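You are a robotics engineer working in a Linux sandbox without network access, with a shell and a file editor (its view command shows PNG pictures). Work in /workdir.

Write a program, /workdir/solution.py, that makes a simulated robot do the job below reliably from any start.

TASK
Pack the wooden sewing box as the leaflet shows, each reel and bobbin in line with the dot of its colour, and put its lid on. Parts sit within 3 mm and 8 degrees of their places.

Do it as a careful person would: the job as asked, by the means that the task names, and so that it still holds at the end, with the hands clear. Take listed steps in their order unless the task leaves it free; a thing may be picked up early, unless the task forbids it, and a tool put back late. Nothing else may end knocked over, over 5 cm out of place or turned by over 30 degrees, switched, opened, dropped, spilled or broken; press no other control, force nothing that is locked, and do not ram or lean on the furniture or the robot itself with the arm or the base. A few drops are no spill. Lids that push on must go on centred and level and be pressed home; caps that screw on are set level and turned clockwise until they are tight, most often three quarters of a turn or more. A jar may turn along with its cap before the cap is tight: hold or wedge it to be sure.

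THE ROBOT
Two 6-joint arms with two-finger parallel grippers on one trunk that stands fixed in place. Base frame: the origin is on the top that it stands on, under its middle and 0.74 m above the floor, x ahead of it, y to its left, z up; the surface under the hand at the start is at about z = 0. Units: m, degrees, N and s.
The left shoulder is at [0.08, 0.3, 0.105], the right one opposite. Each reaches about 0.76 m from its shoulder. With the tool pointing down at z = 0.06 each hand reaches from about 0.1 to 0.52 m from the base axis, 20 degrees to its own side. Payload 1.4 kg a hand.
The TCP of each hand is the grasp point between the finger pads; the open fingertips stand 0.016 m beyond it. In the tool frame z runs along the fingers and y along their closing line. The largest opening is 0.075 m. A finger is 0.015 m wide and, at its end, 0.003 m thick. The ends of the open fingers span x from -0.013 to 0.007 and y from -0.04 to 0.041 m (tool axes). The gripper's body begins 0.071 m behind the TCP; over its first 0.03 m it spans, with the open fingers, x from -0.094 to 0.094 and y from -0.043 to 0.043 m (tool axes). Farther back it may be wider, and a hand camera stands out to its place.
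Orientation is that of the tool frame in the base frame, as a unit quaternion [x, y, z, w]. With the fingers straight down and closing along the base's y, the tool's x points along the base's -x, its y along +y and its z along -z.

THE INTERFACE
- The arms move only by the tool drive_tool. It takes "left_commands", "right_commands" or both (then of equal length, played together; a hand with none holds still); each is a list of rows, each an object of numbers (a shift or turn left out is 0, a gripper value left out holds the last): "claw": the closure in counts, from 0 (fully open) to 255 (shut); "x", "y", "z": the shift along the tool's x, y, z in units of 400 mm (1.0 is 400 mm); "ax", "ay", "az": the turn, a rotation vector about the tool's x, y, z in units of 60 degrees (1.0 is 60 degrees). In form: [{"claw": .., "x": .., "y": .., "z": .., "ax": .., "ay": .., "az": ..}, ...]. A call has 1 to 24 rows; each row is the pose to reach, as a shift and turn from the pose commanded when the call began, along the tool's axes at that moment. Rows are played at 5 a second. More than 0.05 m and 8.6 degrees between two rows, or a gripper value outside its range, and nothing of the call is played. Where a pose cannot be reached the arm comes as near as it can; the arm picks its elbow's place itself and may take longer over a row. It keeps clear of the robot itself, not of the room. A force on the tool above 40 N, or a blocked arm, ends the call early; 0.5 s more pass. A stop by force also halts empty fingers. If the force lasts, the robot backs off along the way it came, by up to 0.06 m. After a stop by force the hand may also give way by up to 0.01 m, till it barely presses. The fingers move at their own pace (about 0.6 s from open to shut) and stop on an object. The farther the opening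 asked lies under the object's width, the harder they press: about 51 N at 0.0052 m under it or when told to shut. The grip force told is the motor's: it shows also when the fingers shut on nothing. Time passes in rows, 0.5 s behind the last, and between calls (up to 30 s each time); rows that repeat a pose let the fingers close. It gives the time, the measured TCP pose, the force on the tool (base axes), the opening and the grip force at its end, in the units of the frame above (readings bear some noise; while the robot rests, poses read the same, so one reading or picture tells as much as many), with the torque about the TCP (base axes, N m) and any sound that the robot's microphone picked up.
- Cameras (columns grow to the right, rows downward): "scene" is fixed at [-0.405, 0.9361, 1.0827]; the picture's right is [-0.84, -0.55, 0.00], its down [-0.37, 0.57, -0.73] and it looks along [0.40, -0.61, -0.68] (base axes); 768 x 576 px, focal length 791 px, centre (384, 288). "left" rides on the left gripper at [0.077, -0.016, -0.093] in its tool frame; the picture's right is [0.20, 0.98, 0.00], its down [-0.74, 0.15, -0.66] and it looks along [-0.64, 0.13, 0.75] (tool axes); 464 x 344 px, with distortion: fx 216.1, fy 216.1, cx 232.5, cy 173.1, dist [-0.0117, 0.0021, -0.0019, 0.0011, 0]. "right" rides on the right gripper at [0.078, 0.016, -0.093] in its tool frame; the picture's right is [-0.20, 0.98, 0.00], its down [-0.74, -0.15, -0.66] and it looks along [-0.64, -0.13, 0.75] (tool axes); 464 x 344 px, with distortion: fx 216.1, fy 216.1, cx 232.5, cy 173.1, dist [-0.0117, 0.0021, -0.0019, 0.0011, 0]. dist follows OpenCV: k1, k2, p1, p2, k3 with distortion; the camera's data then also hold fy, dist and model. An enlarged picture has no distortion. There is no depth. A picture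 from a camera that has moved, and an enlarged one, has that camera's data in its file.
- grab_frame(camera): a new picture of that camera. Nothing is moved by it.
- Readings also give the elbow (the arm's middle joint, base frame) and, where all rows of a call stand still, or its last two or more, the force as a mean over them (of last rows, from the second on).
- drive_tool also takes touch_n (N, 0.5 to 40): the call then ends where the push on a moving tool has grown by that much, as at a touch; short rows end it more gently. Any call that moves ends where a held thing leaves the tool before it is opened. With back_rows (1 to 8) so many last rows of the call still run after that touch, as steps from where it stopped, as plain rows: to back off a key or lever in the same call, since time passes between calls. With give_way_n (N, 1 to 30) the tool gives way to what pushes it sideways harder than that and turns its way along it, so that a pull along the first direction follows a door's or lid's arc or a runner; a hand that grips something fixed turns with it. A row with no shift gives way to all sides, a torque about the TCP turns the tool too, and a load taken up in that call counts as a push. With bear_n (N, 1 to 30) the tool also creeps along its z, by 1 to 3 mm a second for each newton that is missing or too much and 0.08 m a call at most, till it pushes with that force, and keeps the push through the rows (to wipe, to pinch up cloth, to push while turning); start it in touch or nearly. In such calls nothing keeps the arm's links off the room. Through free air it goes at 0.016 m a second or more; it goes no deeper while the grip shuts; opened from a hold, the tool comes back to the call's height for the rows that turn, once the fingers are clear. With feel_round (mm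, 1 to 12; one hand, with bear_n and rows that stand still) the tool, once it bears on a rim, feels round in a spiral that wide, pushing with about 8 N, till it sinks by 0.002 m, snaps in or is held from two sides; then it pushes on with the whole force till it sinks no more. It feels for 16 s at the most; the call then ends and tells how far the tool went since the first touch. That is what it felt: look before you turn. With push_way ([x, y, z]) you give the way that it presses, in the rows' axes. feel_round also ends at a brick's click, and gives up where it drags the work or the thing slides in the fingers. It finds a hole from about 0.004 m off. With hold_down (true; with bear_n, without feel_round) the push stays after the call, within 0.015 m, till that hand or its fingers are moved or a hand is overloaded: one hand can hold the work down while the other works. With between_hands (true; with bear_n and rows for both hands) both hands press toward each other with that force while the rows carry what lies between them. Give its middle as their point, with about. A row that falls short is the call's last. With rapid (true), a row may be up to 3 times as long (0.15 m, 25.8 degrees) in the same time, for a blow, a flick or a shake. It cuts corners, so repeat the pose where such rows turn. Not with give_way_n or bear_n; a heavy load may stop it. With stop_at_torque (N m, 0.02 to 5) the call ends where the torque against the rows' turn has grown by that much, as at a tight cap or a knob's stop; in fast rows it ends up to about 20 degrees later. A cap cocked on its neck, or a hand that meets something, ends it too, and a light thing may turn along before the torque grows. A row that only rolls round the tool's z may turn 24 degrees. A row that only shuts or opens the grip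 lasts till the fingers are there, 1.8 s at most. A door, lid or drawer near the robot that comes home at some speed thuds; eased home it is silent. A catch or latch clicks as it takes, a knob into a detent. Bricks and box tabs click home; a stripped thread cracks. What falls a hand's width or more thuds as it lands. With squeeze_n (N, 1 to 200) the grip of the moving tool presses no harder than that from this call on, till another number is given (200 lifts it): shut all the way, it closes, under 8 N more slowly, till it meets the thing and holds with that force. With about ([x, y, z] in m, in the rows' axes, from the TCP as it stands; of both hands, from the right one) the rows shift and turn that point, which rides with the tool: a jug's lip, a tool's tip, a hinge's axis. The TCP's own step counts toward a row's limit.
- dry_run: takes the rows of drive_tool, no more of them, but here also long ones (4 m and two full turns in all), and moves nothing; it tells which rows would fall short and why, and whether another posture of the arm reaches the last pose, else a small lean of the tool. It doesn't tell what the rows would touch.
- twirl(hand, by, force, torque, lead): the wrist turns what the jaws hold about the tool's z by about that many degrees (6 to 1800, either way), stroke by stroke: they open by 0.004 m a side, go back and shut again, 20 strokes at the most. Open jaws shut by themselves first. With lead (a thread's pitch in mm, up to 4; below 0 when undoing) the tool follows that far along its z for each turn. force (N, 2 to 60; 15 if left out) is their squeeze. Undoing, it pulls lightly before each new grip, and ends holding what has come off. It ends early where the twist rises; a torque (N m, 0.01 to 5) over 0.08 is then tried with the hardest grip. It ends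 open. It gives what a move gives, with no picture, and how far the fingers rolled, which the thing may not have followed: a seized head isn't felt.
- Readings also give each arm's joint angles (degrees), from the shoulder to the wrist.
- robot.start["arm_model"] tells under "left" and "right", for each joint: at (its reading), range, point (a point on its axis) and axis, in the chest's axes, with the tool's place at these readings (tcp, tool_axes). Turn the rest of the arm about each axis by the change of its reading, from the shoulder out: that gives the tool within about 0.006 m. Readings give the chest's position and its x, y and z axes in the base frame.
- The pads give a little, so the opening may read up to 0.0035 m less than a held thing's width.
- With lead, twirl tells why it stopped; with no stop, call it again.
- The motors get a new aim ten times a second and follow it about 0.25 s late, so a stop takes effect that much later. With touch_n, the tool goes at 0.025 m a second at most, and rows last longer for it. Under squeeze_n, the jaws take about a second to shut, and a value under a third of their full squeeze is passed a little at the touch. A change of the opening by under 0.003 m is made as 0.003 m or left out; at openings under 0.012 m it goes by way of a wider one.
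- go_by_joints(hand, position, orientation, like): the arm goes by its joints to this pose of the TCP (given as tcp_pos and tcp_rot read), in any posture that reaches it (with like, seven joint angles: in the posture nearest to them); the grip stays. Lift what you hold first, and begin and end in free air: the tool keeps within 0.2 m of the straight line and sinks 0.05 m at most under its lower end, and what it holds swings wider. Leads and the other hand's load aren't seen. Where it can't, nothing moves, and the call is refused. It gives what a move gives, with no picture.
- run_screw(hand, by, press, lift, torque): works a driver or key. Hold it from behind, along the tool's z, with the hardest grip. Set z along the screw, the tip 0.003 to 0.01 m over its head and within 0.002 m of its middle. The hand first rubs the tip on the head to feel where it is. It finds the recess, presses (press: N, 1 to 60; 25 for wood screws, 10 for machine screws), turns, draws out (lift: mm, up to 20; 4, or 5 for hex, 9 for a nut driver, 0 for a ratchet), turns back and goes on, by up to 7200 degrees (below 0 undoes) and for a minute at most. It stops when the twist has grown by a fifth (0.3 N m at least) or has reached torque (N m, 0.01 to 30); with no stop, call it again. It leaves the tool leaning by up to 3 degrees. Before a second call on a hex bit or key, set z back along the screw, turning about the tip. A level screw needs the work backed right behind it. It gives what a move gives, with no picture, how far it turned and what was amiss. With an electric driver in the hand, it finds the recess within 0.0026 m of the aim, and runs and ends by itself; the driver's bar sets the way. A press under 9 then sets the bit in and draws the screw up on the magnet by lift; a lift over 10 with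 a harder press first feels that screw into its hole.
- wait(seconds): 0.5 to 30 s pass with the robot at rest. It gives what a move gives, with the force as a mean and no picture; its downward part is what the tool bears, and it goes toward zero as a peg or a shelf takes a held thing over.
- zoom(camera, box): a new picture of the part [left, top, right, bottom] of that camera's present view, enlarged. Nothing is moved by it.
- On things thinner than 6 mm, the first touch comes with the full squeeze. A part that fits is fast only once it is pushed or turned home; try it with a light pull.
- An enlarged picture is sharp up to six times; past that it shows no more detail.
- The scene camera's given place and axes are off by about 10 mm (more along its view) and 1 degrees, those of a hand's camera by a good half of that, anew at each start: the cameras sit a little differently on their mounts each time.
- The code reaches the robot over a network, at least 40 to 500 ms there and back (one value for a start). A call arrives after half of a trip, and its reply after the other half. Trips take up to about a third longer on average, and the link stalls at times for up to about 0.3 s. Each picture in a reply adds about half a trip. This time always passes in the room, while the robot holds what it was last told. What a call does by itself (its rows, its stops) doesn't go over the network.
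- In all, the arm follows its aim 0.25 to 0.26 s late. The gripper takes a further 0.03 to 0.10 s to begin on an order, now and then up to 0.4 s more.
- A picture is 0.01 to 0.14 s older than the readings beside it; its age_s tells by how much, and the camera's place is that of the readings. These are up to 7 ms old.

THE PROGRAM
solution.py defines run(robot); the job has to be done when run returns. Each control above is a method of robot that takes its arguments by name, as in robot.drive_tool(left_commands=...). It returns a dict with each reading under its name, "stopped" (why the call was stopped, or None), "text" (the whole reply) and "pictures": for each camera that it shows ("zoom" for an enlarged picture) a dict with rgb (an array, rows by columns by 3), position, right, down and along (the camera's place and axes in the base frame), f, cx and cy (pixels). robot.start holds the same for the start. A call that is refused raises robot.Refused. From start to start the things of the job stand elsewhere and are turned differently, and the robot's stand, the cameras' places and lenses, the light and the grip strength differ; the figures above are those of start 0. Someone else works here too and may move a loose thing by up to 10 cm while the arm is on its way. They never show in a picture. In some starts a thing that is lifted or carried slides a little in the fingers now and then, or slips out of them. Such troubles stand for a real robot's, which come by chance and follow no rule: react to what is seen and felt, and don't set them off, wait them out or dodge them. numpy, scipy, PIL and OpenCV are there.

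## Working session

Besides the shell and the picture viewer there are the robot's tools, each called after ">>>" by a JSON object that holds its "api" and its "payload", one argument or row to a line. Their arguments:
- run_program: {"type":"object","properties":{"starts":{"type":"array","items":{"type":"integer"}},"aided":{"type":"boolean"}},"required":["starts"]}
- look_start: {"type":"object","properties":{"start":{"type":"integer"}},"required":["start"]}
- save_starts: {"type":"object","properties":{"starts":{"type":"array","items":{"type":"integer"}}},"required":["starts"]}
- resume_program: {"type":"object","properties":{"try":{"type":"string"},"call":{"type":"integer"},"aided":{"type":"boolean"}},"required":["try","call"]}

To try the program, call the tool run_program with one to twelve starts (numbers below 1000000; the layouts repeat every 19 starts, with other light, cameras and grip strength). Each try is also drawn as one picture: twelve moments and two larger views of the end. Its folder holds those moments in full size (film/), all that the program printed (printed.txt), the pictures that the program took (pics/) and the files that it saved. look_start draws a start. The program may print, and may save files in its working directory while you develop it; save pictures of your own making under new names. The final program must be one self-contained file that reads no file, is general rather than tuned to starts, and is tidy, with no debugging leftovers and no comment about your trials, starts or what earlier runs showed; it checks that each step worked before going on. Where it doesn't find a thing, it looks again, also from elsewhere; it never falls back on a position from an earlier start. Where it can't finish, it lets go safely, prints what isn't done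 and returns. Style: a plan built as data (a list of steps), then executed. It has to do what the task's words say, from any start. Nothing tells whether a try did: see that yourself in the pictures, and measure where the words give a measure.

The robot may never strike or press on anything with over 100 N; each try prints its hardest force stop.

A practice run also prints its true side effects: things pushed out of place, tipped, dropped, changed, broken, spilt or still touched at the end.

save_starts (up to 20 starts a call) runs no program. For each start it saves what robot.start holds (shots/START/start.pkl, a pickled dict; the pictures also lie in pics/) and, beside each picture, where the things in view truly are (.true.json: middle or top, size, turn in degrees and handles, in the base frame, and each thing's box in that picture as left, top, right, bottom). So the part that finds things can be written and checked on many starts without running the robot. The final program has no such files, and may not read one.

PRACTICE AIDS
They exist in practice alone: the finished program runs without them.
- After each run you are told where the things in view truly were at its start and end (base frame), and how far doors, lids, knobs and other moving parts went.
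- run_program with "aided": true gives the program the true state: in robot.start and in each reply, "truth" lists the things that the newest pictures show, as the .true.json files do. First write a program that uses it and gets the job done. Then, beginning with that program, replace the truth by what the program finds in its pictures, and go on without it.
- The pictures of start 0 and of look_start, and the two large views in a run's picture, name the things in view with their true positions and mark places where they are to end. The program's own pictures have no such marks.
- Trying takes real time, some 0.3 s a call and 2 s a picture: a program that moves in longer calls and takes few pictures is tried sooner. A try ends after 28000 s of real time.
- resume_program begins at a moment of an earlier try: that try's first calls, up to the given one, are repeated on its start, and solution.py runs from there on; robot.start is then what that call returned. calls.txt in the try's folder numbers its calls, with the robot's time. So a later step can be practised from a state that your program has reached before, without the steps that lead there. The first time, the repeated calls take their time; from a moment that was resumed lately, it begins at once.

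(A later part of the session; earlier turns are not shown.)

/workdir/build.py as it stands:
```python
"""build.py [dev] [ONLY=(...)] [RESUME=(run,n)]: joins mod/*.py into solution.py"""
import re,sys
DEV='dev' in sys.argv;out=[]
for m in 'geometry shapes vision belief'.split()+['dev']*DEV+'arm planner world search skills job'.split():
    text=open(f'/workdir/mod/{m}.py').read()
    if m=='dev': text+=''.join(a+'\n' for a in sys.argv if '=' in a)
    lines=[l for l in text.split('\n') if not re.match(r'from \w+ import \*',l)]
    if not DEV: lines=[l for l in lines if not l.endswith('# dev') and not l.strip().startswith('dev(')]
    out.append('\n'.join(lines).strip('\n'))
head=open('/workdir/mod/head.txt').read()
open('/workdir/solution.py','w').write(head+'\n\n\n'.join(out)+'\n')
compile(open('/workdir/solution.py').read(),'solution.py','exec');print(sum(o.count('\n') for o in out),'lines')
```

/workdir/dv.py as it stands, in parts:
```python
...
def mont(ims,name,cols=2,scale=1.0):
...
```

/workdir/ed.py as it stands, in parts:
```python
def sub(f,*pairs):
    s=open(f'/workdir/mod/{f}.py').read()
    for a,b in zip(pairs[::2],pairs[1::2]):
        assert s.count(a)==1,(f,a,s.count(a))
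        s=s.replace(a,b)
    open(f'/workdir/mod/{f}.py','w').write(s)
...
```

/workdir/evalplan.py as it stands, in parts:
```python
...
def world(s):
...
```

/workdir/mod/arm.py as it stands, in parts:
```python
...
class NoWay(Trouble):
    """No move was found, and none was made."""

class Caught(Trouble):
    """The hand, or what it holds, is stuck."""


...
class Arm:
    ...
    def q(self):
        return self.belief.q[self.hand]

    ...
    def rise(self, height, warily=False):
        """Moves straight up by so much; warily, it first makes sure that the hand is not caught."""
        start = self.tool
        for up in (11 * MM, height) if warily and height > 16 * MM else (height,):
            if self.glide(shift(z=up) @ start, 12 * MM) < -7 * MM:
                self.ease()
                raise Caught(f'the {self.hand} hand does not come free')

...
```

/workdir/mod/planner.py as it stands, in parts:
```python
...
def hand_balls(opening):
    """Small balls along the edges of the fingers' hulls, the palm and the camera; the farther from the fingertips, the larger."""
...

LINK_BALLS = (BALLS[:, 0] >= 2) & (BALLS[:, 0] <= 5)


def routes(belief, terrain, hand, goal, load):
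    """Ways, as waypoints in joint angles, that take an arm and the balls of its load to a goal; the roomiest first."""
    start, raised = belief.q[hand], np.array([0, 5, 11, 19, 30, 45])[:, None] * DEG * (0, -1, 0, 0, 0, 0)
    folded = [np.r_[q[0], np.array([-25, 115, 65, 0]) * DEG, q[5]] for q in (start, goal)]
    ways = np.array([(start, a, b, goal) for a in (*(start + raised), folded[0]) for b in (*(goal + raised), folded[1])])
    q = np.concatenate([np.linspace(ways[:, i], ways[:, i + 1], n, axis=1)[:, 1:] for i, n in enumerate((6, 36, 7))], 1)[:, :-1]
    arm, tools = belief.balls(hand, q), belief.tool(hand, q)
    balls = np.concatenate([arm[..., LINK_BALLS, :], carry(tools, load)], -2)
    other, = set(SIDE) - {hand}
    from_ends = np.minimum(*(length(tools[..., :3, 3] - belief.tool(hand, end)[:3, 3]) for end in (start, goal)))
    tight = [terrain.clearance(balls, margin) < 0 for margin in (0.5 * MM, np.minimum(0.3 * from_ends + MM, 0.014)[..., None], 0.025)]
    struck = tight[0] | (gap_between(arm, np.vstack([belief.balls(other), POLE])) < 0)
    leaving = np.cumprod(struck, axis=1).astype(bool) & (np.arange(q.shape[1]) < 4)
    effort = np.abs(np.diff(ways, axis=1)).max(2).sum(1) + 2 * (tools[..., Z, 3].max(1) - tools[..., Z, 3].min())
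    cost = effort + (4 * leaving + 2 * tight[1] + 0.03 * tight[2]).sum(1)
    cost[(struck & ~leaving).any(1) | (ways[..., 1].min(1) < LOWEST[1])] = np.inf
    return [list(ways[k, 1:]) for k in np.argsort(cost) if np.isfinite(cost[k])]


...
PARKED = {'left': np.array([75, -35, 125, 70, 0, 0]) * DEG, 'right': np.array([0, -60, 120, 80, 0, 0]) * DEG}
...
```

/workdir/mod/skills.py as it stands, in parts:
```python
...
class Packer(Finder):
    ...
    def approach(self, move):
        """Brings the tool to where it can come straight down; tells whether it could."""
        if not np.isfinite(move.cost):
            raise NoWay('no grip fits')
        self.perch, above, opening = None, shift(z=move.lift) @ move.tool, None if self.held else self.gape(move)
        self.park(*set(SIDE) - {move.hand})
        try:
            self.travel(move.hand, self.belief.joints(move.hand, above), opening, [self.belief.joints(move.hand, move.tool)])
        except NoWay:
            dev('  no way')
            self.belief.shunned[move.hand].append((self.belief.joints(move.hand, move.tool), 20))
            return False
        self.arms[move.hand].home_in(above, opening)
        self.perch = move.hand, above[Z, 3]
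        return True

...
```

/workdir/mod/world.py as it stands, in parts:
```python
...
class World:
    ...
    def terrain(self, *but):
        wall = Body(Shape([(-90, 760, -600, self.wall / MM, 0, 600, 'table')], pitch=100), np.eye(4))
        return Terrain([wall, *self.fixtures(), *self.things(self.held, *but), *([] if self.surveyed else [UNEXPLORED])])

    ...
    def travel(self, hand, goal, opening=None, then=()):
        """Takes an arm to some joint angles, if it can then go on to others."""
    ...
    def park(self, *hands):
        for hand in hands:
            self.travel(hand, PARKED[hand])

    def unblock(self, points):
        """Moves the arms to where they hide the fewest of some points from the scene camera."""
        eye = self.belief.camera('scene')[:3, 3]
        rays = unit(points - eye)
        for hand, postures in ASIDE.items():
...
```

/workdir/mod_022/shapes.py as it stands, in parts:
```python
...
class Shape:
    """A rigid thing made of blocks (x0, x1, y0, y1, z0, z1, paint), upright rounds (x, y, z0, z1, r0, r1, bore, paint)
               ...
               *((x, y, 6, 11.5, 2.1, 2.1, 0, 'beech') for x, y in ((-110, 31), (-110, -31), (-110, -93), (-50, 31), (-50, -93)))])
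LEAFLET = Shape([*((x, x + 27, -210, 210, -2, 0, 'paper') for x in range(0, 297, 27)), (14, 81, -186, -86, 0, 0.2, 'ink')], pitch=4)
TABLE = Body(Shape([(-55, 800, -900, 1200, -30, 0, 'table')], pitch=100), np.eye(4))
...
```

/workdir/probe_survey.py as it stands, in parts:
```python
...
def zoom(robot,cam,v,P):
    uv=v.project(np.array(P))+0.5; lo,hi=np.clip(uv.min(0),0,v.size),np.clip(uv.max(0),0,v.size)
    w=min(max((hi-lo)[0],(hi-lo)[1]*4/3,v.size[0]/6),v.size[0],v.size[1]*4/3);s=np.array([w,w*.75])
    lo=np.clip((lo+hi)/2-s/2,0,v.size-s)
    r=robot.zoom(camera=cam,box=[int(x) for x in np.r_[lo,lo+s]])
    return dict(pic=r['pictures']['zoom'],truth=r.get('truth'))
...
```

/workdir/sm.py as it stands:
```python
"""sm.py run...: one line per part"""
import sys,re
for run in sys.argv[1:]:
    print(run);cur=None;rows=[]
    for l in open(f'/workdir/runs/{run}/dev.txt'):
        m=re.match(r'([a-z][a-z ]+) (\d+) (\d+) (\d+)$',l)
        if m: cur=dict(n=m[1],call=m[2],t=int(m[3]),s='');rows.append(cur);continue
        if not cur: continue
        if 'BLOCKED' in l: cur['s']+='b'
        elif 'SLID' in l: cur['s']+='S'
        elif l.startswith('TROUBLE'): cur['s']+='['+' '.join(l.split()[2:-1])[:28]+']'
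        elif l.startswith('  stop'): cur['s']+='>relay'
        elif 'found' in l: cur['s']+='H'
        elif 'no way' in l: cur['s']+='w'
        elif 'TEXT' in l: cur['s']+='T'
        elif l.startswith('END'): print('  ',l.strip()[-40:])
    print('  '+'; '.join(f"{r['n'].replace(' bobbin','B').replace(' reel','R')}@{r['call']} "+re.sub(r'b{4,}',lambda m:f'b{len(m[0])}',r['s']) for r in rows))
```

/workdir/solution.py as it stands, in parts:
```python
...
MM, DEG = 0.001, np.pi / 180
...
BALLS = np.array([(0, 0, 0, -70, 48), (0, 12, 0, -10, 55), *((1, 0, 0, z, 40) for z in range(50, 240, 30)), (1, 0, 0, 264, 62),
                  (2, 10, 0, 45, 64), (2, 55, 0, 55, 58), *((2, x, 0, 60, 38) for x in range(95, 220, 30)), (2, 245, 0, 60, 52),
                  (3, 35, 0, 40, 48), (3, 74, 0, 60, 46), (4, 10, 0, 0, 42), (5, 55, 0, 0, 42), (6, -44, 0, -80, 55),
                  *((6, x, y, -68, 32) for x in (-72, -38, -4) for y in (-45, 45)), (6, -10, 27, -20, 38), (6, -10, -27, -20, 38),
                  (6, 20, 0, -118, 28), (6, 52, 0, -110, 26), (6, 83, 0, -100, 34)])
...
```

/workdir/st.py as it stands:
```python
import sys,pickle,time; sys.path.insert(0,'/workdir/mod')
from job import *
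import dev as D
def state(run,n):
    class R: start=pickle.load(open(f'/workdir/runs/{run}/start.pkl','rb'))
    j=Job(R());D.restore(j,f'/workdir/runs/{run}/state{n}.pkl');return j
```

```bash
cd /workdir; export OMP_NUM_THREADS=1; sed -n '/^thimble 118/,$p' runs/024_start4/dev.txt | cut -c1-170 | head -32; grep -h -A9 "lean \[" runs/024_start*/dev.txt | cut -c1-140 | head -48
```

```text
thimble 118 185 348
    0.79/0.94 0.84/0.91 seen 1.00 study [-0.   4.9 -1.4] tilt 88.6 TRUE [-1.1 -3.5  0.7] t90
  take right cost 11.1 room 10.8 above -1.8
    0.79/0.98 0.79/0.96 seen 1.00 study [-0.3  0.9 -1.6] tilt 89.7 TRUE [-0.8 -4.4  0.5] t90
  take right cost 11.0 room 9.3 above -1.6
  down [0.6 0.3 0.2] [ 0.  -0.1 -0.2  0.2 -0.   0. ]
  grip 16.5 18.0 [ 0.5 -0.9  0.4]
    0.92/0.71 0.91/0.78 seen 0.98 load [ 0.8 -0.2  0.8] [-0.2 -0.4  0.4] TRUE [-1.  -4.5  1.8] t91
  put cost 8.1 room 21.3 False [190.   0.   0.]
    0.76/0.49 0.69/0.41 seen 0.98 load [-0.   0.  -0.1] [ 0.   0.2 -0.1] TRUE [ 0.  -2.8 -1.2] t13
  stop 3.447976357024322
thimble 146 236 447
    0.00/0.00 0.00/0.00 seen 1.00 study [-0. -0. -0.] tilt 0.0 TRUE [-10.7 -65.5   0. ] t0
TROUBLE the thimble is not seen where it was 154
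  landmark box 0.82
  landmark board 0.90
thimble 159 258 485
  hunt thimble [180.2 -67.1  11. ] 0.73 0
  found thimble [180.3 -67.1  10.6] [-0. -0.  1.]
    0.87/0.65 0.83/0.71 seen 1.00 study [-0.  -0.3  0.4] tilt 0.0 TRUE [-1.2  0.9  0.1] t0
  take left cost 2.2 room 24.8 above -0.1
  down [ 1.  -0.5  0.5] [-0.2 -0.3 -0.2 -0.   0.  -0.1]
  grip 16.3 18.0 [0.7 0.7 1.4]
    0.84/0.66 0.84/0.66 seen 0.97 load [ 1.7 -0.2 -0. ] [ 0.2 -0.   0. ] TRUE [-0.2  0.8 -0.8] t0
  put cost 1.8 room 1.3 True [207.  266.4  26.6]
    box 0.86    0.72/0.64 0.72/0.64 seen 0.97 load [ 0.1 -0.  -0.1] [-0. -0. -0.] TRUE [-0.9  0.3 -0.6] t1
    box 0.87    0.74/0.63 0.74/0.63 seen 0.97 load [ 0.1 -0.  -0.2] [-0.1 -0.1 -0. ] TRUE [-0.5  0.2 -0.6] t0
  hover [0. 0. 0.] [-0.3  0.2  0.1] 3.1
  in 7.0 lag 0.6 [ 0.3 -0.4 -0. ] 7.6 [-0.9 -0.4  0.9]
  in -2.0 lag 1.7 [ 0.6 -0.1 -0.2] -0.3 [ 0.9 -0.6  2.6]
    0.69/0.70 0.67/0.71 seen 1.00 seat thimble [ 0.2 -0.2  0.2] tilt 0.3 TRUE [-0.1 -0.  -0.6] t0
    0.00/0.00 0.00/0.00 seen 0.00 seat pincushion [0. 0. 0.] tilt 0.0 TRUE [-0.8 -0.4 -0.9] t0
  lean [inf  1.]
    box 0.83    0.25/0.71 0.26/0.65 seen 0.45 load [ 0.4 -0.   0.3] [-0.3 -0.9  0.1] TRUE [-1.  -0.1  2.1] t9
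  hover [0. 0. 0.] [ 0.5  0.5 -0.2] 2.5
  dip [ 0.5 -0.1 -0.3] 1.7 [-0.5  0.1  6.4]
    box 0.84    0.26/0.81 0.28/0.78 seen 0.38 load [ 0.6 -0.3  0.4] [ 0.4 -0.4  0.2] TRUE [-0.6  0.3  2.2] t10
  BLOCKED [ 0.8  0.3 -0.6] rest 1.8 felt [ 0.5 -0.1 -0.3] 1.7
  hover [ 0.  -0.5  0. ] [1.2 0.5 0.1] 2.5
  dip [-1.  -0.6  0.2] 7.1 [ 0.1 -1.5  0. ]
  righted [-1.8  0.8  0.1] 5.2 [ 1.  -1.5  0.7]
  in 3.2 lag 0.2 [-1.   0.8 -0. ] 3.3 [0.6 0.4 0.6]
--
  lean [ 1. inf]
    box 0.81    0.39/0.65 0.40/0.69 seen 0.45 load [0.3 0.7 0.2] [-1.6  0.1 -0.6] TRUE [ 0.6 -0.1  0.6] t9
  hover [0. 0. 0.] [ 0.8  0.1 -0.1] 3.5
  dip [ 0.3 -0.4 -0.1] -0.0 [-1.2 -1.8  3.7]
    box 0.80    0.51/0.86 0.45/0.71 seen 0.35 load [-0.1 -0.1  0.6] [-0.1  0.2 -0. ] TRUE [-0.9 -1.1  0.8] t9
  BLOCKED [ 0.7  1.2 -0.9] rest 0.4 felt [ 0.3 -0.4 -0.1] -0.0
  hover [0. 0. 0.] [ 0.4 -0.6  0. ] 0.5
  hover [0. 0. 0.] [-0.5  0.5 -0.2] 4.5
  dip [-0.6 -0.9 -0.1] 5.2 [1.6 1.1 4.5]
  righted [-0.5 -0.7 -0.2] 5.7 [-0.1 -1.4 -0.7]
--
  lean [1.5 0.5]
    box 0.85    0.62/0.88 0.62/0.88 seen 0.86 load [-0.2  0.   0.3] [ 0.2 -0.3 -0.1] TRUE [-1.  -0.6  1.5] t8
  hover [0. 0. 0.] [ 0.6  0.4 -0.3] 2.7
  dip [-1.1 -0.2 -0.2] 5.9 [0.3 0.7 1.7]
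  righted [-1.8 -0.6 -0.2] 5.7 [ 0.4 -0.1 -0.4]
  in 2.7 lag 0.9 [-1.8 -0.4 -0.1] 3.7 [ 0.5 -1.  -0.1]
  in 2.0 lag 1.3 [-1.9 -0.5 -0.2] 3.4 [-0.5  0.5  1.2]
    0.85/0.89 0.86/0.89 seen 0.77 seat chalk [ 0.4  0.2 -0.6] tilt 0.9 TRUE [ 0.1 -0.2 -0.5] t0
thimble 118 185 348
    0.79/0.94 0.84/0.91 seen 1.00 study [-0.   4.9 -1.4] tilt 88.6 TRUE [-1.1 -3.5  0.7] t90
--
  lean [inf 1.3]
    box 0.91    0.61/0.69 0.60/0.67 seen 0.76 load [ 0.7  0.3 -0.3] [ 0.   0.2 -0.4] TRUE [0.1 1.3 1.3] t8
  hover [0. 0. 0.] [-0.5 -0.7  0. ] 2.4
  hover [0. 0. 0.] [-0.9  0.7  0.2] 3.3
  hover [0. 0. 0.] [-0.4  0.3 -0.1] 2.3
  dip [0.1 0.8 0.1] 1.9 [ 0.1 -0.2  5. ]
    box 0.87    0.61/0.71 0.60/0.69 seen 0.76 load [ 0.5  0.4 -0. ] [ 0.2  0.5 -0.4] TRUE [0.3 1.6 2.1] t9
  BLOCKED [-0.4  2.4  0.3] rest 1.8 felt [0.1 0.8 0.1] 1.9
  hover [0. 0. 0.] [ 0.9 -0.2  0. ] 4.0
  dip [ 0.7 -0.9  0.1] 2.1 [0.7 0.  2. ]
```

```bash
cd /workdir; export OMP_NUM_THREADS=1; cat > e1.py <<'E'
from ed import *
sub('mod/shapes.py',"""LEAFLET = Shape([*((x, x + 27, -210, 210, -2, 0, 'paper') for x in range(0, 297, 27)), (14, 81, -186, -86, 0, 0.2, 'ink')], pitch=4)""",
"""LEAFLET = Shape([*((*strip, -210, 210, -2, 0, 'paper') for strip in itertools.pairwise([*range(0, 81, 9), *range(81, 298, 27)])),
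                 (14, 81, -186, -86, 0, 0.2, 'ink')], pitch=4)""")
sub('mod/planner.py',"""    start, raised = belief.q[hand], np.array([0, 5, 11, 19, 30, 45])[:, None] * DEG * (0, -1, 0, 0, 0, 0)
    folded = [np.r_[q[0], np.array([-25, 115, 65, 0]) * DEG, q[5]] for q in (start, goal)]
    ways = np.array([(start, a, b, goal) for a in (*(start + raised), folded[0]) for b in (*(goal + raised), folded[1])])
""","""    start = belief.q[hand]
    leave, enter = ([*(q + RAISED), *(np.r_[q[0], bend, q[5]] for bend in FOLDED)] for q in (start, goal))
    ways = np.array([(start, a, b, goal) for a in leave for b in enter])
""",
"""LINK_BALLS = (BALLS[:, 0] >= 2) & (BALLS[:, 0] <= 5)
""","""LINK_BALLS = (BALLS[:, 0] >= 2) & (BALLS[:, 0] <= 5)
RAISED = -np.array([*((0, shoulder, 0, 0, 0, 0) for shoulder in (0, 5, 11, 19, 30, 45)), (0, 0, 15, 0, 0, 0), (0, 0, 40, 0, 0, 0)]) * DEG
FOLDED = np.array([(-25, 115, 65, 0), (0, 85, 65, 0)]) * DEG
""")
sub('mod/world.py',"""        for hand in hands:
            self.travel(hand, PARKED[hand])
""","""        for hand in hands:
            try:
                self.travel(hand, PARKED[hand])
            except NoWay:
                self.arms[hand].rise(0.05)
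                self.travel(hand, PARKED[hand])
""")
sub('mod/arm.py','''class Caught(Trouble):''','''class NoGrip(Trouble):
    """The fingers have no room round a part, or no way on with it."""


class Caught(Trouble):''')
sub('mod/skills.py',"raise NoWay('no grip fits')","raise NoGrip('no grip fits')")
sub('mod/job.py',"except NoWay:","except NoGrip:")
E
python e1.py; cat > t1.py <<'E'
from st import *
j=state('024_start8',286)
b=j.belief;terrain=j.terrain();hand='right';goal=PARKED[hand];load=hand_balls(0.02)[::2]
t=time.time();r=routes(b,terrain,hand,goal,load);print(len(r),time.time()-t,np.array(r[:2])/DEG)
t=time.time();r=routes(b,terrain,hand,goal,load);print(len(r),time.time()-t)
E
python t1.py; grep -n "rise(\|def glide" mod/*.py | head; python build.py dev; tail -5 solution.py; grep -n "^ONLY\|RESUME=" solution.py
```

```text
0 0.7811861038208008 []
0 0.4325752258300781
mod/arm.py:120:    def glide(self, T, step=8 * MM):
mod/arm.py:133:    def rise(self, height, warily=False):
mod/skills.py:66:            self.arms[hand].rise(max(height - self.arms[hand].tool[Z, 3], MM), bool(self.held))
mod/skills.py:251:            arm.rise(max(catch - height, 0) + 2 * HOVER, True)
2176 lines
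        if job.surveyed: keep(job, f'state{robot.n}')  # dev
    if not job.carry_out(FINISH):
        left.append(FINISH)
    print('Not done: ' + '; '.join(step.title for step in left) if left else 'The sewing box is packed and its lid is on.')
    dev('END', [step.title for step in left], robot.n, robot.t, clock())
773:T0=time.time();RESUME=None
797:ONLY=()Traceback (most recent call last):
  File "/workdir/e1.py", line 2, in <module>
    sub('mod/shapes.py',"""LEAFLET = Shape([*((x, x + 27, -210, 210, -2, 0, 'paper') for x in range(0, 297, 27)), (14, 81, -186, -86, 0, 0.2, 'ink')], pitch=4)""",
    ~~~^^^^^^^^^^^^^^^^^^^^^^^^^^^^^^^^^^^^^^^^^^^^^^^^^^^^^^^^^^^^^^^^^^^^^^^^^^^^^^^^^^^^^^^^^^^^^^^^^^^^^^^^^^^^^^^^^^^^^^^^^^^^^^^^^^^^^^^^^^^^^^^^^^^^^^^^^^^^
    """LEAFLET = Shape([*((*strip, -210, 210, -2, 0, 'paper') for strip in itertools.pairwise([*range(0, 81, 9), *range(81, 298, 27)])),
    ^^^^^^^^^^^^^^^^^^^^^^^^^^^^^^^^^^^^^^^^^^^^^^^^^^^^^^^^^^^^^^^^^^^^^^^^^^^^^^^^^^^^^^^^^^^^^^^^^^^^^^^^^^^^^^^^^^^^^^^^^^^^^^^^^^^^
                     (14, 81, -186, -86, 0, 0.2, 'ink')], pitch=4)""")
                     ^^^^^^^^^^^^^^^^^^^^^^^^^^^^^^^^^^^^^^^^^^^^^^^^^
  File "/workdir/ed.py", line 2, in sub
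    s=open(f'/workdir/mod/{f}.py').read()
      ~~~~^^^^^^^^^^^^^^^^^^^^^^^^
FileNotFoundError: [Errno 2] No such file or directory: '/workdir/mod/mod/shapes.py.py'
```

```bash
cd /workdir; export OMP_NUM_THREADS=1; sed -i "s#'mod/\([a-z]*\).py'#'\1'#" e1.py; python e1.py;  python t1.py;  python build.py dev
```

```text
4 1.6948184967041016 [[[ 65.5 -16.3 147.6  -3.9   8.1  -7.6]
  [  0.    0.   85.   65.    0.    0. ]
  [  0.  -60.  120.   80.    0.    0. ]]

 [[ 65.5   0.   85.   65.    0.   -7.6]
  [  0.    0.   85.   65.    0.    0. ]
  [  0.  -60.  120.   80.    0.    0. ]]]
4 1.0029568672180176
2187 lines
```

>>> {"api": "run_program", "payload": {
  "starts": [1,4,8,17,2,9,5,6],
  "aided": true
}}

```text
start 1: the program ran to its end; ended at 237 s after 124 calls; force stops 0; side effects: kit reel blue is still touched; kit box is still touched; picture: runs/025_start1/film.png
truly, at the start (base frame, m): wooden sewing box middle [0.314, 0.195, 0.034], turned -166.0 degrees; cotton reel middle [0.435, -0.096, 0.028], turned -90.0 degrees; plastic bobbin middle [0.246, -0.169, 0.012], turned 125.0 degrees; cotton reel middle [0.388, -0.109, 0.028], turned 11.0 degrees; plastic bobbin middle [0.424, 0.009, 0.012], turned 125.0 degrees; cotton reel middle [0.487, -0.224, 0.015], turned -180.0 degrees; plastic bobbin middle [0.189, -0.157, 0.006], turned 98.0 degrees; cotton reel middle [0.435, -0.034, 0.028], turned -90.0 degrees; plastic bobbin middle [0.151, 0.01, 0.006], turned -131.0 degrees; cotton reel middle [0.435, -0.158, 0.028], turned -90.0 degrees; plastic bobbin middle [0.315, -0.158, 0.012], turned -90.0 degrees; pink tape measure middle [0.283, 0.005, 0.015], turned -4.0 degrees; green pincushion middle [0.329, -0.111, 0.026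], turned 77.0 degrees; brass thimble middle [0.396, -0.066, 0.017], turned 108.0 degrees; purple needle tube middle [0.379, -0.218, 0.008], turned -1.0 degrees; blue marking chalk middle [0.375, 0.028, 0.026], turned -90.0 degrees
truly, at the end (base frame, m): wooden sewing box middle [0.279, 0.228, 0.034], turned -165.0 degrees; cotton reel middle [0.435, -0.096, 0.028], turned -90.0 degrees; plastic bobbin middle [0.246, -0.169, 0.012], turned 125.0 degrees; cotton reel middle [0.388, -0.109, 0.028], turned 11.0 degrees; plastic bobbin middle [0.424, 0.009, 0.012], turned 125.0 degrees; cotton reel middle [0.487, -0.224, 0.015], turned -180.0 degrees; plastic bobbin middle [0.189, -0.157, 0.006], turned 98.0 degrees; cotton reel middle [0.289, 0.179, 0.03], turned -116.0 degrees; plastic bobbin middle [0.151, 0.01, 0.006], turned -131.0 degrees; cotton reel middle [0.435, -0.158, 0.028], turned -90.0 degrees; plastic bobbin middle [0.315, -0.158, 0.012], turned -90.0 degrees; pink tape measure middle [0.283, 0.005, 0.015], turned -4.0 degrees; green pincushion middle [0.329, -0.111, 0.026], turned 77.0 degrees; brass thimble middle [0.396, -0.066, 0.017], turned 108.0 degrees; purple needle tube middle [0.379, -0.218, 0.008], turned -1.0 degrees; blue marking chalk middle [0.375, 0.028, 0.026], turned -90.0 degrees
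put the reels on their pegs: the left arm did not get there
put the reels on their pegs: the left hand does not come free
put the reels on their pegs: the left hand does not come free
put the reels on their pegs: the left hand does not come free
put the reels on their pegs: the left hand does not come free
put the reels on their pegs: the left hand does not come free
put the reels on their pegs: the left hand does not come free
put the reels on their pegs: the left hand does not come free
put the reels on their pegs: the left hand does not come free
put the reels on their pegs: the left hand does not come free
put the reels on their pegs: the left hand does not come free
put the reels on their pegs: the left hand does not come free
put the reels on their pegs: the left hand does not come free
put the reels on their pegs: the left hand does not come free
put the reels on their pegs: the left hand does not come free
put the reels on their pegs: the left hand does not come free
put the reels on their pegs: the left hand does not come free
put the reels on their pegs: the left arm cannot reach
put the reels on their pegs: the left arm cannot reach
put the reels on their pegs: the left arm cannot reach
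take the hands clear: the left arm cannot reach
take the hands clear: the left arm cannot reach
take the hands clear: the left arm cannot reach
Not done: put the reels on their pegs; put the bobbins on their pins; put the tape measure in its ring; put in the pincushion, the thimble and the chalk; put in the needle tube; slide the divider in; check the packed box; put the lid on; take the hands clear

start 4: the program ran to its end; ended at 1312 s after 858 calls; force stops 0; side effects: none; picture: runs/025_start4/film.png
truly, at the start (base frame, m): wooden sewing box middle [0.303, 0.236, 0.034], turned 157.0 degrees; cotton reel middle [0.435, -0.096, 0.028], turned -90.0 degrees; plastic bobbin middle [0.257, -0.014, 0.012], turned -123.0 degrees; cotton reel middle [0.374, -0.184, 0.028], turned -135.0 degrees; plastic bobbin middle [0.315, -0.034, 0.012], turned -90.0 degrees; cotton reel middle [0.385, -0.064, 0.028], turned 148.0 degrees; plastic bobbin middle [0.13, 0.016, 0.006], turned -82.0 degrees; cotton reel middle [0.309, -0.174, 0.028], turned 120.0 degrees; plastic bobbin middle [0.138, -0.035, 0.006], turned 156.0 degrees; cotton reel middle [0.435, -0.158, 0.028], turned -90.0 degrees; plastic bobbin middle [0.313, 0.02, 0.012], turned -22.0 degrees; pink tape measure middle [0.056, -0.091, 0.009], turned -8.0 degrees; green pincushion middle [0.315, -0.096, 0.026], turned -90.0 degrees; brass thimble middle [0.508, -0.209, 0.008], turned -1.0 degrees; purple needle tube middle [0.389, -0.129, 0.032], turned 165.0 degrees; blue marking chalk middle [0.375, 0.028, 0.026], turned -90.0 degrees
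truly, at the end (base frame, m): wooden sewing box middle [0.306, 0.245, 0.034], turned 155.0 degrees; sewing box lid middle [0.306, 0.246, 0.08], turned 155.0 degrees; parts board middle [0.34, 0.54, 0.005], turned -92.0 degrees; parts board middle [0.366, -0.065, 0.01], turned -90.0 degrees
slide the divider in: the divider does not go in
slide the divider in: the divider is caught on the rim
slide the divider in: the divider is caught on the rim
The sewing box is packed and its lid is on.

start 8: the program ran to its end; ended at 1365 s after 815 calls; force stops 0; side effects: none; picture: runs/025_start8/film.png
truly, at the start (base frame, m): wooden sewing box middle [0.339, 0.235, 0.034], turned -93.0 degrees; cotton reel middle [0.435, -0.096, 0.028], turned -90.0 degrees; plastic bobbin middle [0.064, -0.085, 0.006], turned 148.0 degrees; cotton reel middle [0.374, -0.183, 0.028], turned -179.0 degrees; plastic bobbin middle [0.426, -0.138, 0.012], turned -73.0 degrees; cotton reel middle [0.435, 0.028, 0.028], turned -90.0 degrees; plastic bobbin middle [0.165, -0.074, 0.006], turned 116.0 degrees; cotton reel middle [0.435, -0.034, 0.028], turned -90.0 degrees; plastic bobbin middle [0.199, 0.05, 0.006], turned -155.0 degrees; cotton reel middle [0.474, -0.22, 0.015], turned 178.0 degrees; plastic bobbin middle [0.315, -0.158, 0.012], turned -90.0 degrees; pink tape measure middle [0.127, 0.008, 0.009], turned -153.0 degrees; green pincushion middle [0.315, -0.096, 0.026], turned -90.0 degrees; brass thimble middle [0.494, 0.081, 0.008], turned 1.0 degrees; purple needle tube middle [0.375, -0.034, 0.032], turned -90.0 degrees; blue marking chalk middle [0.375, 0.028, 0.026], turned -90.0 degrees
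truly, at the end (base frame, m): wooden sewing box middle [0.339, 0.236, 0.034], turned -93.0 degrees; sewing box lid middle [0.351, 0.236, 0.083], turned -93.0 degrees; parts board middle [0.345, 0.529, 0.005], turned -83.0 degrees; parts board middle [0.365, -0.065, 0.01], turned -90.0 degrees
put the reels on their pegs: the yellow reel is not seen where it was
put the bobbins on their pins: the fingers missed the black bobbin
put in the pincushion, the thimble and the chalk: no grip fits the thimble
put the lid on: the box is not seen where it was
The sewing box is packed and its lid is on.

start 17: the program ran to its end; ended at 1472 s after 724 calls; force stops 0; side effects: none; picture: runs/025_start17/film.png
truly, at the start (base frame, m): wooden sewing box middle [0.315, 0.142, 0.034], turned -91.0 degrees; cotton reel middle [0.385, -0.196, 0.028], turned -90.0 degrees; plastic bobbin middle [0.127, -0.045, 0.006], turned 91.0 degrees; cotton reel middle [0.325, -0.258, 0.028], turned -90.0 degrees; plastic bobbin middle [0.423, -0.047, 0.012], turned -34.0 degrees; cotton reel middle [0.374, -0.024, 0.026], turned -16.0 degrees; plastic bobbin middle [0.106, -0.171, 0.006], turned 157.0 degrees; cotton reel middle [0.332, -0.215, 0.028], turned 177.0 degrees; plastic bobbin middle [0.232, -0.047, 0.012], turned -37.0 degrees; cotton reel middle [0.38, -0.241, 0.028], turned -10.0 degrees; plastic bobbin middle [0.252, -0.11, 0.012], turned -88.0 degrees; pink tape measure middle [0.029, -0.122, 0.009], turned -118.0 degrees; green pincushion middle [0.265, -0.196, 0.026], turned -90.0 degrees; brass thimble middle [0.433, -0.303, 0.008], turned -173.0 degrees; purple needle tube middle [0.372, -0.147, 0.032], turned -167.0 degrees; blue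 marking chalk middle [0.325, -0.072, 0.026], turned -90.0 degrees
truly, at the end (base frame, m): wooden sewing box middle [0.315, 0.142, 0.034], turned -91.0 degrees; sewing box lid middle [0.315, 0.142, 0.08], turned -91.0 degrees; parts board middle [0.286, 0.448, 0.005], turned -84.0 degrees; parts board middle [0.315, -0.165, 0.01], turned -90.0 degrees; yellow t-shirt middle [0.312, 0.741, 0.032], its own corners (two of the hem, then the upper outer ends) [[0.391, 0.745, 0.001], [0.319, 0.737, 0.001], [0.263, 0.839, 0.001], [0.367, 0.664, 0.001]], the middle of its top edge [0.228, 0.764, 0.005], 20% lying open
The sewing box is packed and its lid is on.

start 2: the program ran to its end; ended at 29 s after 20 calls; force stops 0; side effects: none; picture: runs/025_start2/film.png
truly, at the start (base frame, m): wooden sewing box middle [0.369, 0.227, 0.034], turned 92.0 degrees; cotton reel middle [0.435, -0.096, 0.028], turned -90.0 degrees; plastic bobbin middle [0.281, -0.19, 0.01], turned 84.0 degrees; cotton reel middle [0.375, -0.158, 0.028], turned -90.0 degrees; plastic bobbin middle [0.413, 0.023, 0.012], turned 104.0 degrees; cotton reel middle [0.307, 0.007, 0.028], turned -77.0 degrees; plastic bobbin middle [0.194, 0.064, 0.006], turned 98.0 degrees; cotton reel middle [0.435, -0.034, 0.028], turned -90.0 degrees; plastic bobbin middle [0.245, 0.042, 0.012], turned -120.0 degrees; cotton reel middle [0.371, -0.077, 0.028], turned 51.0 degrees; plastic bobbin middle [0.315, -0.158, 0.012], turned -90.0 degrees; pink tape measure middle [0.141, 0.049, 0.009], turned -94.0 degrees; green pincushion middle [0.315, -0.096, 0.026], turned -90.0 degrees; brass thimble middle [0.46, -0.2, 0.011], turned 24.0 degrees; purple needle tube middle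 [0.436, -0.16, 0.032], turned -32.0 degrees; blue marking chalk middle [0.375, 0.028, 0.026], turned -90.0 degrees
truly, at the end (base frame, m): wooden sewing box middle [0.369, 0.227, 0.034], turned 92.0 degrees; cotton reel middle [0.435, -0.096, 0.028], turned -90.0 degrees; plastic bobbin middle [0.281, -0.19, 0.01], turned 84.0 degrees; cotton reel middle [0.375, -0.158, 0.028], turned -90.0 degrees; plastic bobbin middle [0.413, 0.023, 0.012], turned 104.0 degrees; cotton reel middle [0.307, 0.007, 0.028], turned -77.0 degrees; plastic bobbin middle [0.194, 0.064, 0.006], turned 98.0 degrees; cotton reel middle [0.435, -0.034, 0.028], turned -90.0 degrees; plastic bobbin middle [0.245, 0.042, 0.012], turned -120.0 degrees; cotton reel middle [0.371, -0.077, 0.028], turned 51.0 degrees; plastic bobbin middle [0.315, -0.158, 0.012], turned -90.0 degrees; pink tape measure middle [0.141, 0.049, 0.009], turned -94.0 degrees; green pincushion middle [0.315, -0.096, 0.026], turned -90.0 degrees; brass thimble middle [0.46, -0.2, 0.011], turned 24.0 degrees; purple needle tube middle [0.436, -0.16, 0.032], turned -32.0 degrees; blue marking chalk middle [0.375, 0.028, 0.026], turned -90.0 degrees
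get ready: the left camera does not show its fingers
get ready: the left camera does not show its fingers
get ready: the left camera does not show its fingers
Not done: get ready; find the box; find the parts; put the reels on their pegs; put the bobbins on their pins; put the tape measure in its ring; put in the pincushion, the thimble and the chalk; put in the needle tube; slide the divider in; check the packed box; put the lid on

start 9: the program ran to its end; ended at 1352 s after 826 calls; force stops 0; side effects: none; picture: runs/025_start9/film.png
truly, at the start (base frame, m): wooden sewing box middle [0.341, 0.245, 0.034], turned -10.0 degrees; cotton reel middle [0.494, -0.202, 0.022], turned 165.0 degrees; plastic bobbin middle [0.246, -0.07, 0.012], turned -171.0 degrees; cotton reel middle [0.37, -0.182, 0.028], turned 153.0 degrees; plastic bobbin middle [0.52, -0.069, 0.006], turned -68.0 degrees; cotton reel middle [0.411, 0.028, 0.028], turned -3.0 degrees; plastic bobbin middle [0.131, -0.112, 0.006], turned 128.0 degrees; cotton reel middle [0.422, -0.07, 0.028], turned -85.0 degrees; plastic bobbin middle [0.249, -0.199, 0.006], turned 145.0 degrees; cotton reel middle [0.435, -0.158, 0.028], turned -90.0 degrees; plastic bobbin middle [0.315, -0.158, 0.012], turned -90.0 degrees; pink tape measure middle [0.263, 0.058, 0.015], turned 103.0 degrees; green pincushion middle [0.315, -0.096, 0.026], turned -90.0 degrees; brass thimble middle [0.517, -0.018, 0.011], turned -42.0 degrees; purple needle tube middle [0.375, -0.034, 0.032], turned -90.0 degrees; blue marking chalk middle [0.375, 0.028, 0.026], turned -90.0 degrees
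truly, at the end (base frame, m): wooden sewing box middle [0.341, 0.24, 0.034], turned -9.0 degrees; sewing box lid middle [0.341, 0.24, 0.08], turned -9.0 degrees; parts board middle [0.328, 0.52, 0.005], turned -93.0 degrees; parts board middle [0.365, -0.065, 0.01], turned -90.0 degrees
put in the pincushion, the thimble and the chalk: the left arm was stopped: stopped in row 3 (left hand): the held thing left the tool; the commanded pose is now the measured one
The sewing box is packed and its lid is on.

start 5: the program ran to its end; ended at 1273 s after 742 calls; force stops 0; side effects: none; picture: runs/025_start5/film.png
truly, at the start (base frame, m): wooden sewing box middle [0.32, 0.138, 0.034], turned -90.0 degrees; cotton reel middle [0.436, -0.179, 0.028], turned -93.0 degrees; plastic bobbin middle [0.211, -0.222, 0.006], turned -73.0 degrees; cotton reel middle [0.375, -0.258, 0.028], turned -90.0 degrees; plastic bobbin middle [0.339, -0.123, 0.012], turned -90.0 degrees; cotton reel middle [0.44, -0.007, 0.015], turned -3.0 degrees; plastic bobbin middle [0.096, -0.171, 0.006], turned -87.0 degrees; cotton reel middle [0.373, -0.206, 0.028], turned -90.0 degrees; plastic bobbin middle [0.3, -0.098, 0.012], turned 85.0 degrees; cotton reel middle [0.435, -0.258, 0.028], turned -90.0 degrees; plastic bobbin middle [0.319, -0.293, 0.009], turned -74.0 degrees; pink tape measure middle [0.09, -0.044, 0.009], turned 8.0 degrees; green pincushion middle [0.315, -0.196, 0.026], turned -90.0 degrees; brass thimble middle [0.348, -0.074, 0.017], turned 174.0 degrees; purple needle tube middle [0.435, -0.219, 0.032], turned -31.0 degrees; blue marking chalk middle [0.375, -0.072, 0.026], turned -90.0 degrees
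truly, at the end (base frame, m): wooden sewing box middle [0.315, 0.138, 0.034], turned -91.0 degrees; sewing box lid middle [0.316, 0.138, 0.08], turned -91.0 degrees; parts board middle [0.334, 0.445, 0.005], turned -78.0 degrees; parts board middle [0.364, -0.165, 0.01], turned -90.0 degrees; yellow t-shirt middle [0.362, 0.741, 0.032], its own corners (two of the hem, then the upper outer ends) [[0.441, 0.745, 0.001], [0.369, 0.737, 0.001], [0.313, 0.839, 0.001], [0.417, 0.664, 0.001]], the middle of its top edge [0.278, 0.764, 0.005], 20% lying open
The sewing box is packed and its lid is on.

start 6: the program ran to its end; ended at 1864 s after 851 calls; force stops 0; side effects: none; picture: runs/025_start6/film.png
truly, at the start (base frame, m): wooden sewing box middle [0.372, 0.144, 0.034], turned -92.0 degrees; cotton reel middle [0.388, -0.281, 0.028], turned 161.0 degrees; plastic bobbin middle [0.21, -0.223, 0.006], turned -96.0 degrees; cotton reel middle [0.446, -0.133, 0.028], turned -21.0 degrees; plastic bobbin middle [0.414, -0.185, 0.012], turned 174.0 degrees; cotton reel middle [0.423, -0.054, 0.028], turned 127.0 degrees; plastic bobbin middle [0.14, -0.226, 0.006], turned 128.0 degrees; cotton reel middle [0.324, -0.303, 0.025], turned -8.0 degrees; plastic bobbin middle [0.258, -0.094, 0.012], turned -130.0 degrees; cotton reel middle [0.479, -0.318, 0.015], turned 179.0 degrees; plastic bobbin middle [0.315, -0.258, 0.012], turned -90.0 degrees; pink tape measure middle [0.146, -0.041, 0.009], turned -12.0 degrees; green pincushion middle [0.355, -0.201, 0.026], turned -62.0 degrees; brass thimble middle [0.329, -0.055, 0.017], turned 92.0 degrees; purple needle tube middle [0.347, -0.132, 0.032], turned -172.0 degrees; blue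 marking chalk middle [0.375, -0.072, 0.026], turned -90.0 degrees
truly, at the end (base frame, m): wooden sewing box middle [0.372, 0.144, 0.034], turned -92.0 degrees; cotton reel middle [0.426, 0.251, 0.03], turned -163.0 degrees; plastic bobbin middle [0.214, 0.012, 0.006], turned -5.0 degrees; cotton reel middle [0.424, 0.214, 0.03], turned -62.0 degrees; plastic bobbin middle [0.201, 0.093, 0.006], turned 151.0 degrees; cotton reel middle [0.423, 0.177, 0.03], turned 180.0 degrees; plastic bobbin middle [0.149, 0.038, 0.006], turned -17.0 degrees; cotton reel middle [0.422, 0.14, 0.03], turned 141.0 degrees; plastic bobbin middle [0.315, 0.144, 0.038], turned -30.0 degrees; cotton reel middle [0.42, 0.103, 0.03], turned 128.0 degrees; plastic bobbin middle [0.314, 0.106, 0.038], turned -141.0 degrees; pink tape measure middle [0.146, -0.041, 0.009], turned -12.0 degrees; green pincushion middle [0.355, -0.201, 0.026], turned -62.0 degrees; brass thimble middle [0.329, -0.054, 0.017], turned 92.0 degrees; purple needle tube middle [0.347, -0.131, 0.032], turned -172.0 degrees; blue marking chalk middle [0.375, -0.072, 0.026], turned -90.0 degrees
get ready: the left camera does not show its fingers
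get ready: the left camera does not show its fingers
put the bobbins on their pins: the fingers missed the blue bobbin
put the bobbins on their pins: the fingers missed the blue bobbin
put the bobbins on their pins: the fingers missed the blue bobbin
put the bobbins on their pins: the black bobbin does not go in
put the bobbins on their pins: the fingers missed the black bobbin
put the bobbins on their pins: the fingers missed the red bobbin
put the bobbins on their pins: the fingers missed the white bobbin
put the bobbins on their pins: the fingers missed the white bobbin
put the bobbins on their pins: the fingers missed the black bobbin
put the bobbins on their pins: the fingers missed the red bobbin
put the bobbins on their pins: the fingers missed the blue bobbin
put the bobbins on their pins: the fingers missed the white bobbin
put the bobbins on their pins: the fingers missed the black bobbin
put the bobbins on their pins: the fingers missed the red bobbin
put the bobbins on their pins: the fingers missed the white bobbin
put the bobbins on their pins: the fingers missed the black bobbin
put the bobbins on their pins: the fingers missed the red bobbin
put the bobbins on their pins: the fingers missed the white bobbin
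put the bobbins on their pins: the fingers missed the black bobbin
put the bobbins on their pins: the fingers missed the red bobbin
Not done: put the bobbins on their pins; put the tape measure in its ring; put in the pincushion, the thimble and the chalk; put in the needle tube; slide the divider in; check the packed box; put the lid on
```

```bash
cd /workdir; export OMP_NUM_THREADS=1; python sm.py 025_start4 025_start8 025_start17 025_start9 025_start5 025_start6; ls runs/025_start2/pics; python - <<'E'
from dv import *
fs=[sorted(glob.glob(f'/workdir/runs/025_start{s}/pics/*zoom.png'))[k] for s,k in ((2,0),(6,0),(5,0),(9,0))]
mont([np.array(Image.open(f).convert('RGB')) for f in fs],'a',2)
print([Image.open(f).size for f in fs])
E
```

```text
025_start4
   END [] 858 1311.5 3526
  redR@45 ; blueR@79 ; whiteR@113 ; yellowR@146 >relay; yellowR@168 ; blackR@204 >relay; blackR@226 ; blueB@256 ; yellowB@287 ; redB@317 S; blackB@346 ; whiteB@377 ; tape measure@407 ; chalk@439 ; pincushion@471 ; thimble@502 >relay; thimble@526 ; needle tube@559 b; divider@596 b14[divider does not go in]; divider@718 S[divider is caught on the rim]; divider@740 [divider is caught on the rim]; divider@764 bbb; lid@826 
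025_start8
   END [] 815 1364.8 3171
  redR@47 ; blueR@81 ; whiteR@118 ; blackR@156 ; yellowR@190 >relay; yellowR@213 [yellow reel is not seen wher]; yellowR@225 Hb; blueB@276 ; redB@308 ; whiteB@337 ; yellowB@369 ; blackB@399 [fingers missed the black bob]; blackB@412 bb; tape measure@453 ; chalk@485 ; pincushion@516 b; thimble@552 [grip fits the thimble]; thimble@557 H>relay; thimble@591 >relay; thimble@615 ; needle tube@648 ; divider@677 >relay; divider@701 bb; lid@766 [box is not seen where it was]; lid@791 
025_start17
   END [] 724 1471.3 3225
  yellowR@49 ; blackR@83 S>relay; blackR@110 ; blueR@145 ; whiteR@178 >relay; whiteR@203 ; redR@238 ww>relay; redR@266 ; blueB@296 ; yellowB@326 ; whiteB@357 ; blackB@387 ; redB@418 ; tape measure@450 ; chalk@480 ; pincushion@512 ; thimble@546 >relay; thimble@574 ; needle tube@609 ; divider@640 b; lid@684 
025_start9
   END [] 826 1352.0 3084
  redR@51 ; blueR@84 ; blackR@116 ; yellowR@146 >relay; yellowR@168 ; whiteR@204 >relay; whiteR@227 ; redB@262 ; whiteB@297 ; yellowB@332 ; blueB@362 ; blackB@392 >relay; blackB@418 >relay; blackB@441 >relay; blackB@469 ; tape measure@504 ; chalk@536 b; pincushion@577 Sb[left arm was stopped: stoppe]; thimble@614 >relay; thimble@648 ; pincushion@683 H; needle tube@722 ; divider@751 ; lid@791 
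025_start5
   END [] 742 1273.2 2939
  yellowR@55 ; blackR@87 ; blueR@122 ; whiteR@158 >relay; whiteR@181 ; redR@215 >relay; redR@239 ; blueB@275 ; blackB@310 ; yellowB@344 ; redB@379 w; whiteB@415 >relay; whiteB@436 ; tape measure@470 ; chalk@505 bb; thimble@553 ; pincushion@584 bb; needle tube@629 ; divider@661 b; lid@706 
025_start6
    box', 'put the lid on'] 851 1863.6 3746
  redR@55 ; blackR@88 S; blueR@119 >relay; blueR@143 ; whiteR@178 >relay; whiteR@201 ; yellowR@236 w>relay; yellowR@263 ; blueB@301 [fingers missed the blue bobb]; blueB@315 [fingers missed the blue bobb]; blueB@329 [fingers missed the blue bobb]; yellowB@345 ; blackB@381 b14[black bobbin does not go in]; blackB@485 >relay; blackB@494 [fingers missed the black bob]; redB@511 >relay; redB@533 >relay; redB@567 [fingers missed the red bobbi]; whiteB@583 >relay; whiteB@605 [fingers missed the white bob]; whiteB@623 [fingers missed the white bob]; blackB@637 [fingers missed the black bob]; redB@653 [fingers missed the red bobbi]; blueB@669 [fingers missed the blue bobb]; whiteB@683 [fingers missed the white bob]; blackB@698 [fingers missed the black bob]; redB@712 [fingers missed the red bobbi]; blueB@727 ; whiteB@763 [fingers missed the white bob]; blackB@779 [fingers missed the black bob]; redB@793 [fingers missed the red bobbi]; whiteB@807 [fingers missed the white bob]; blackB@823 [fingers missed the black bob]; redB@839 [fingers missed the red bobbi]
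000_left.json
000_left.png
000_right.json
000_right.png
000_scene.json
000_scene.png
009_zoom.json
009_zoom.png
010_zoom.json
010_zoom.png
017_zoom.json
017_zoom.png
018_zoom.json
018_zoom.png
023_zoom.json
023_zoom.png
024_zoom.json
024_zoom.png
[(464, 348), (464, 348), (464, 348), (464, 348)]
```

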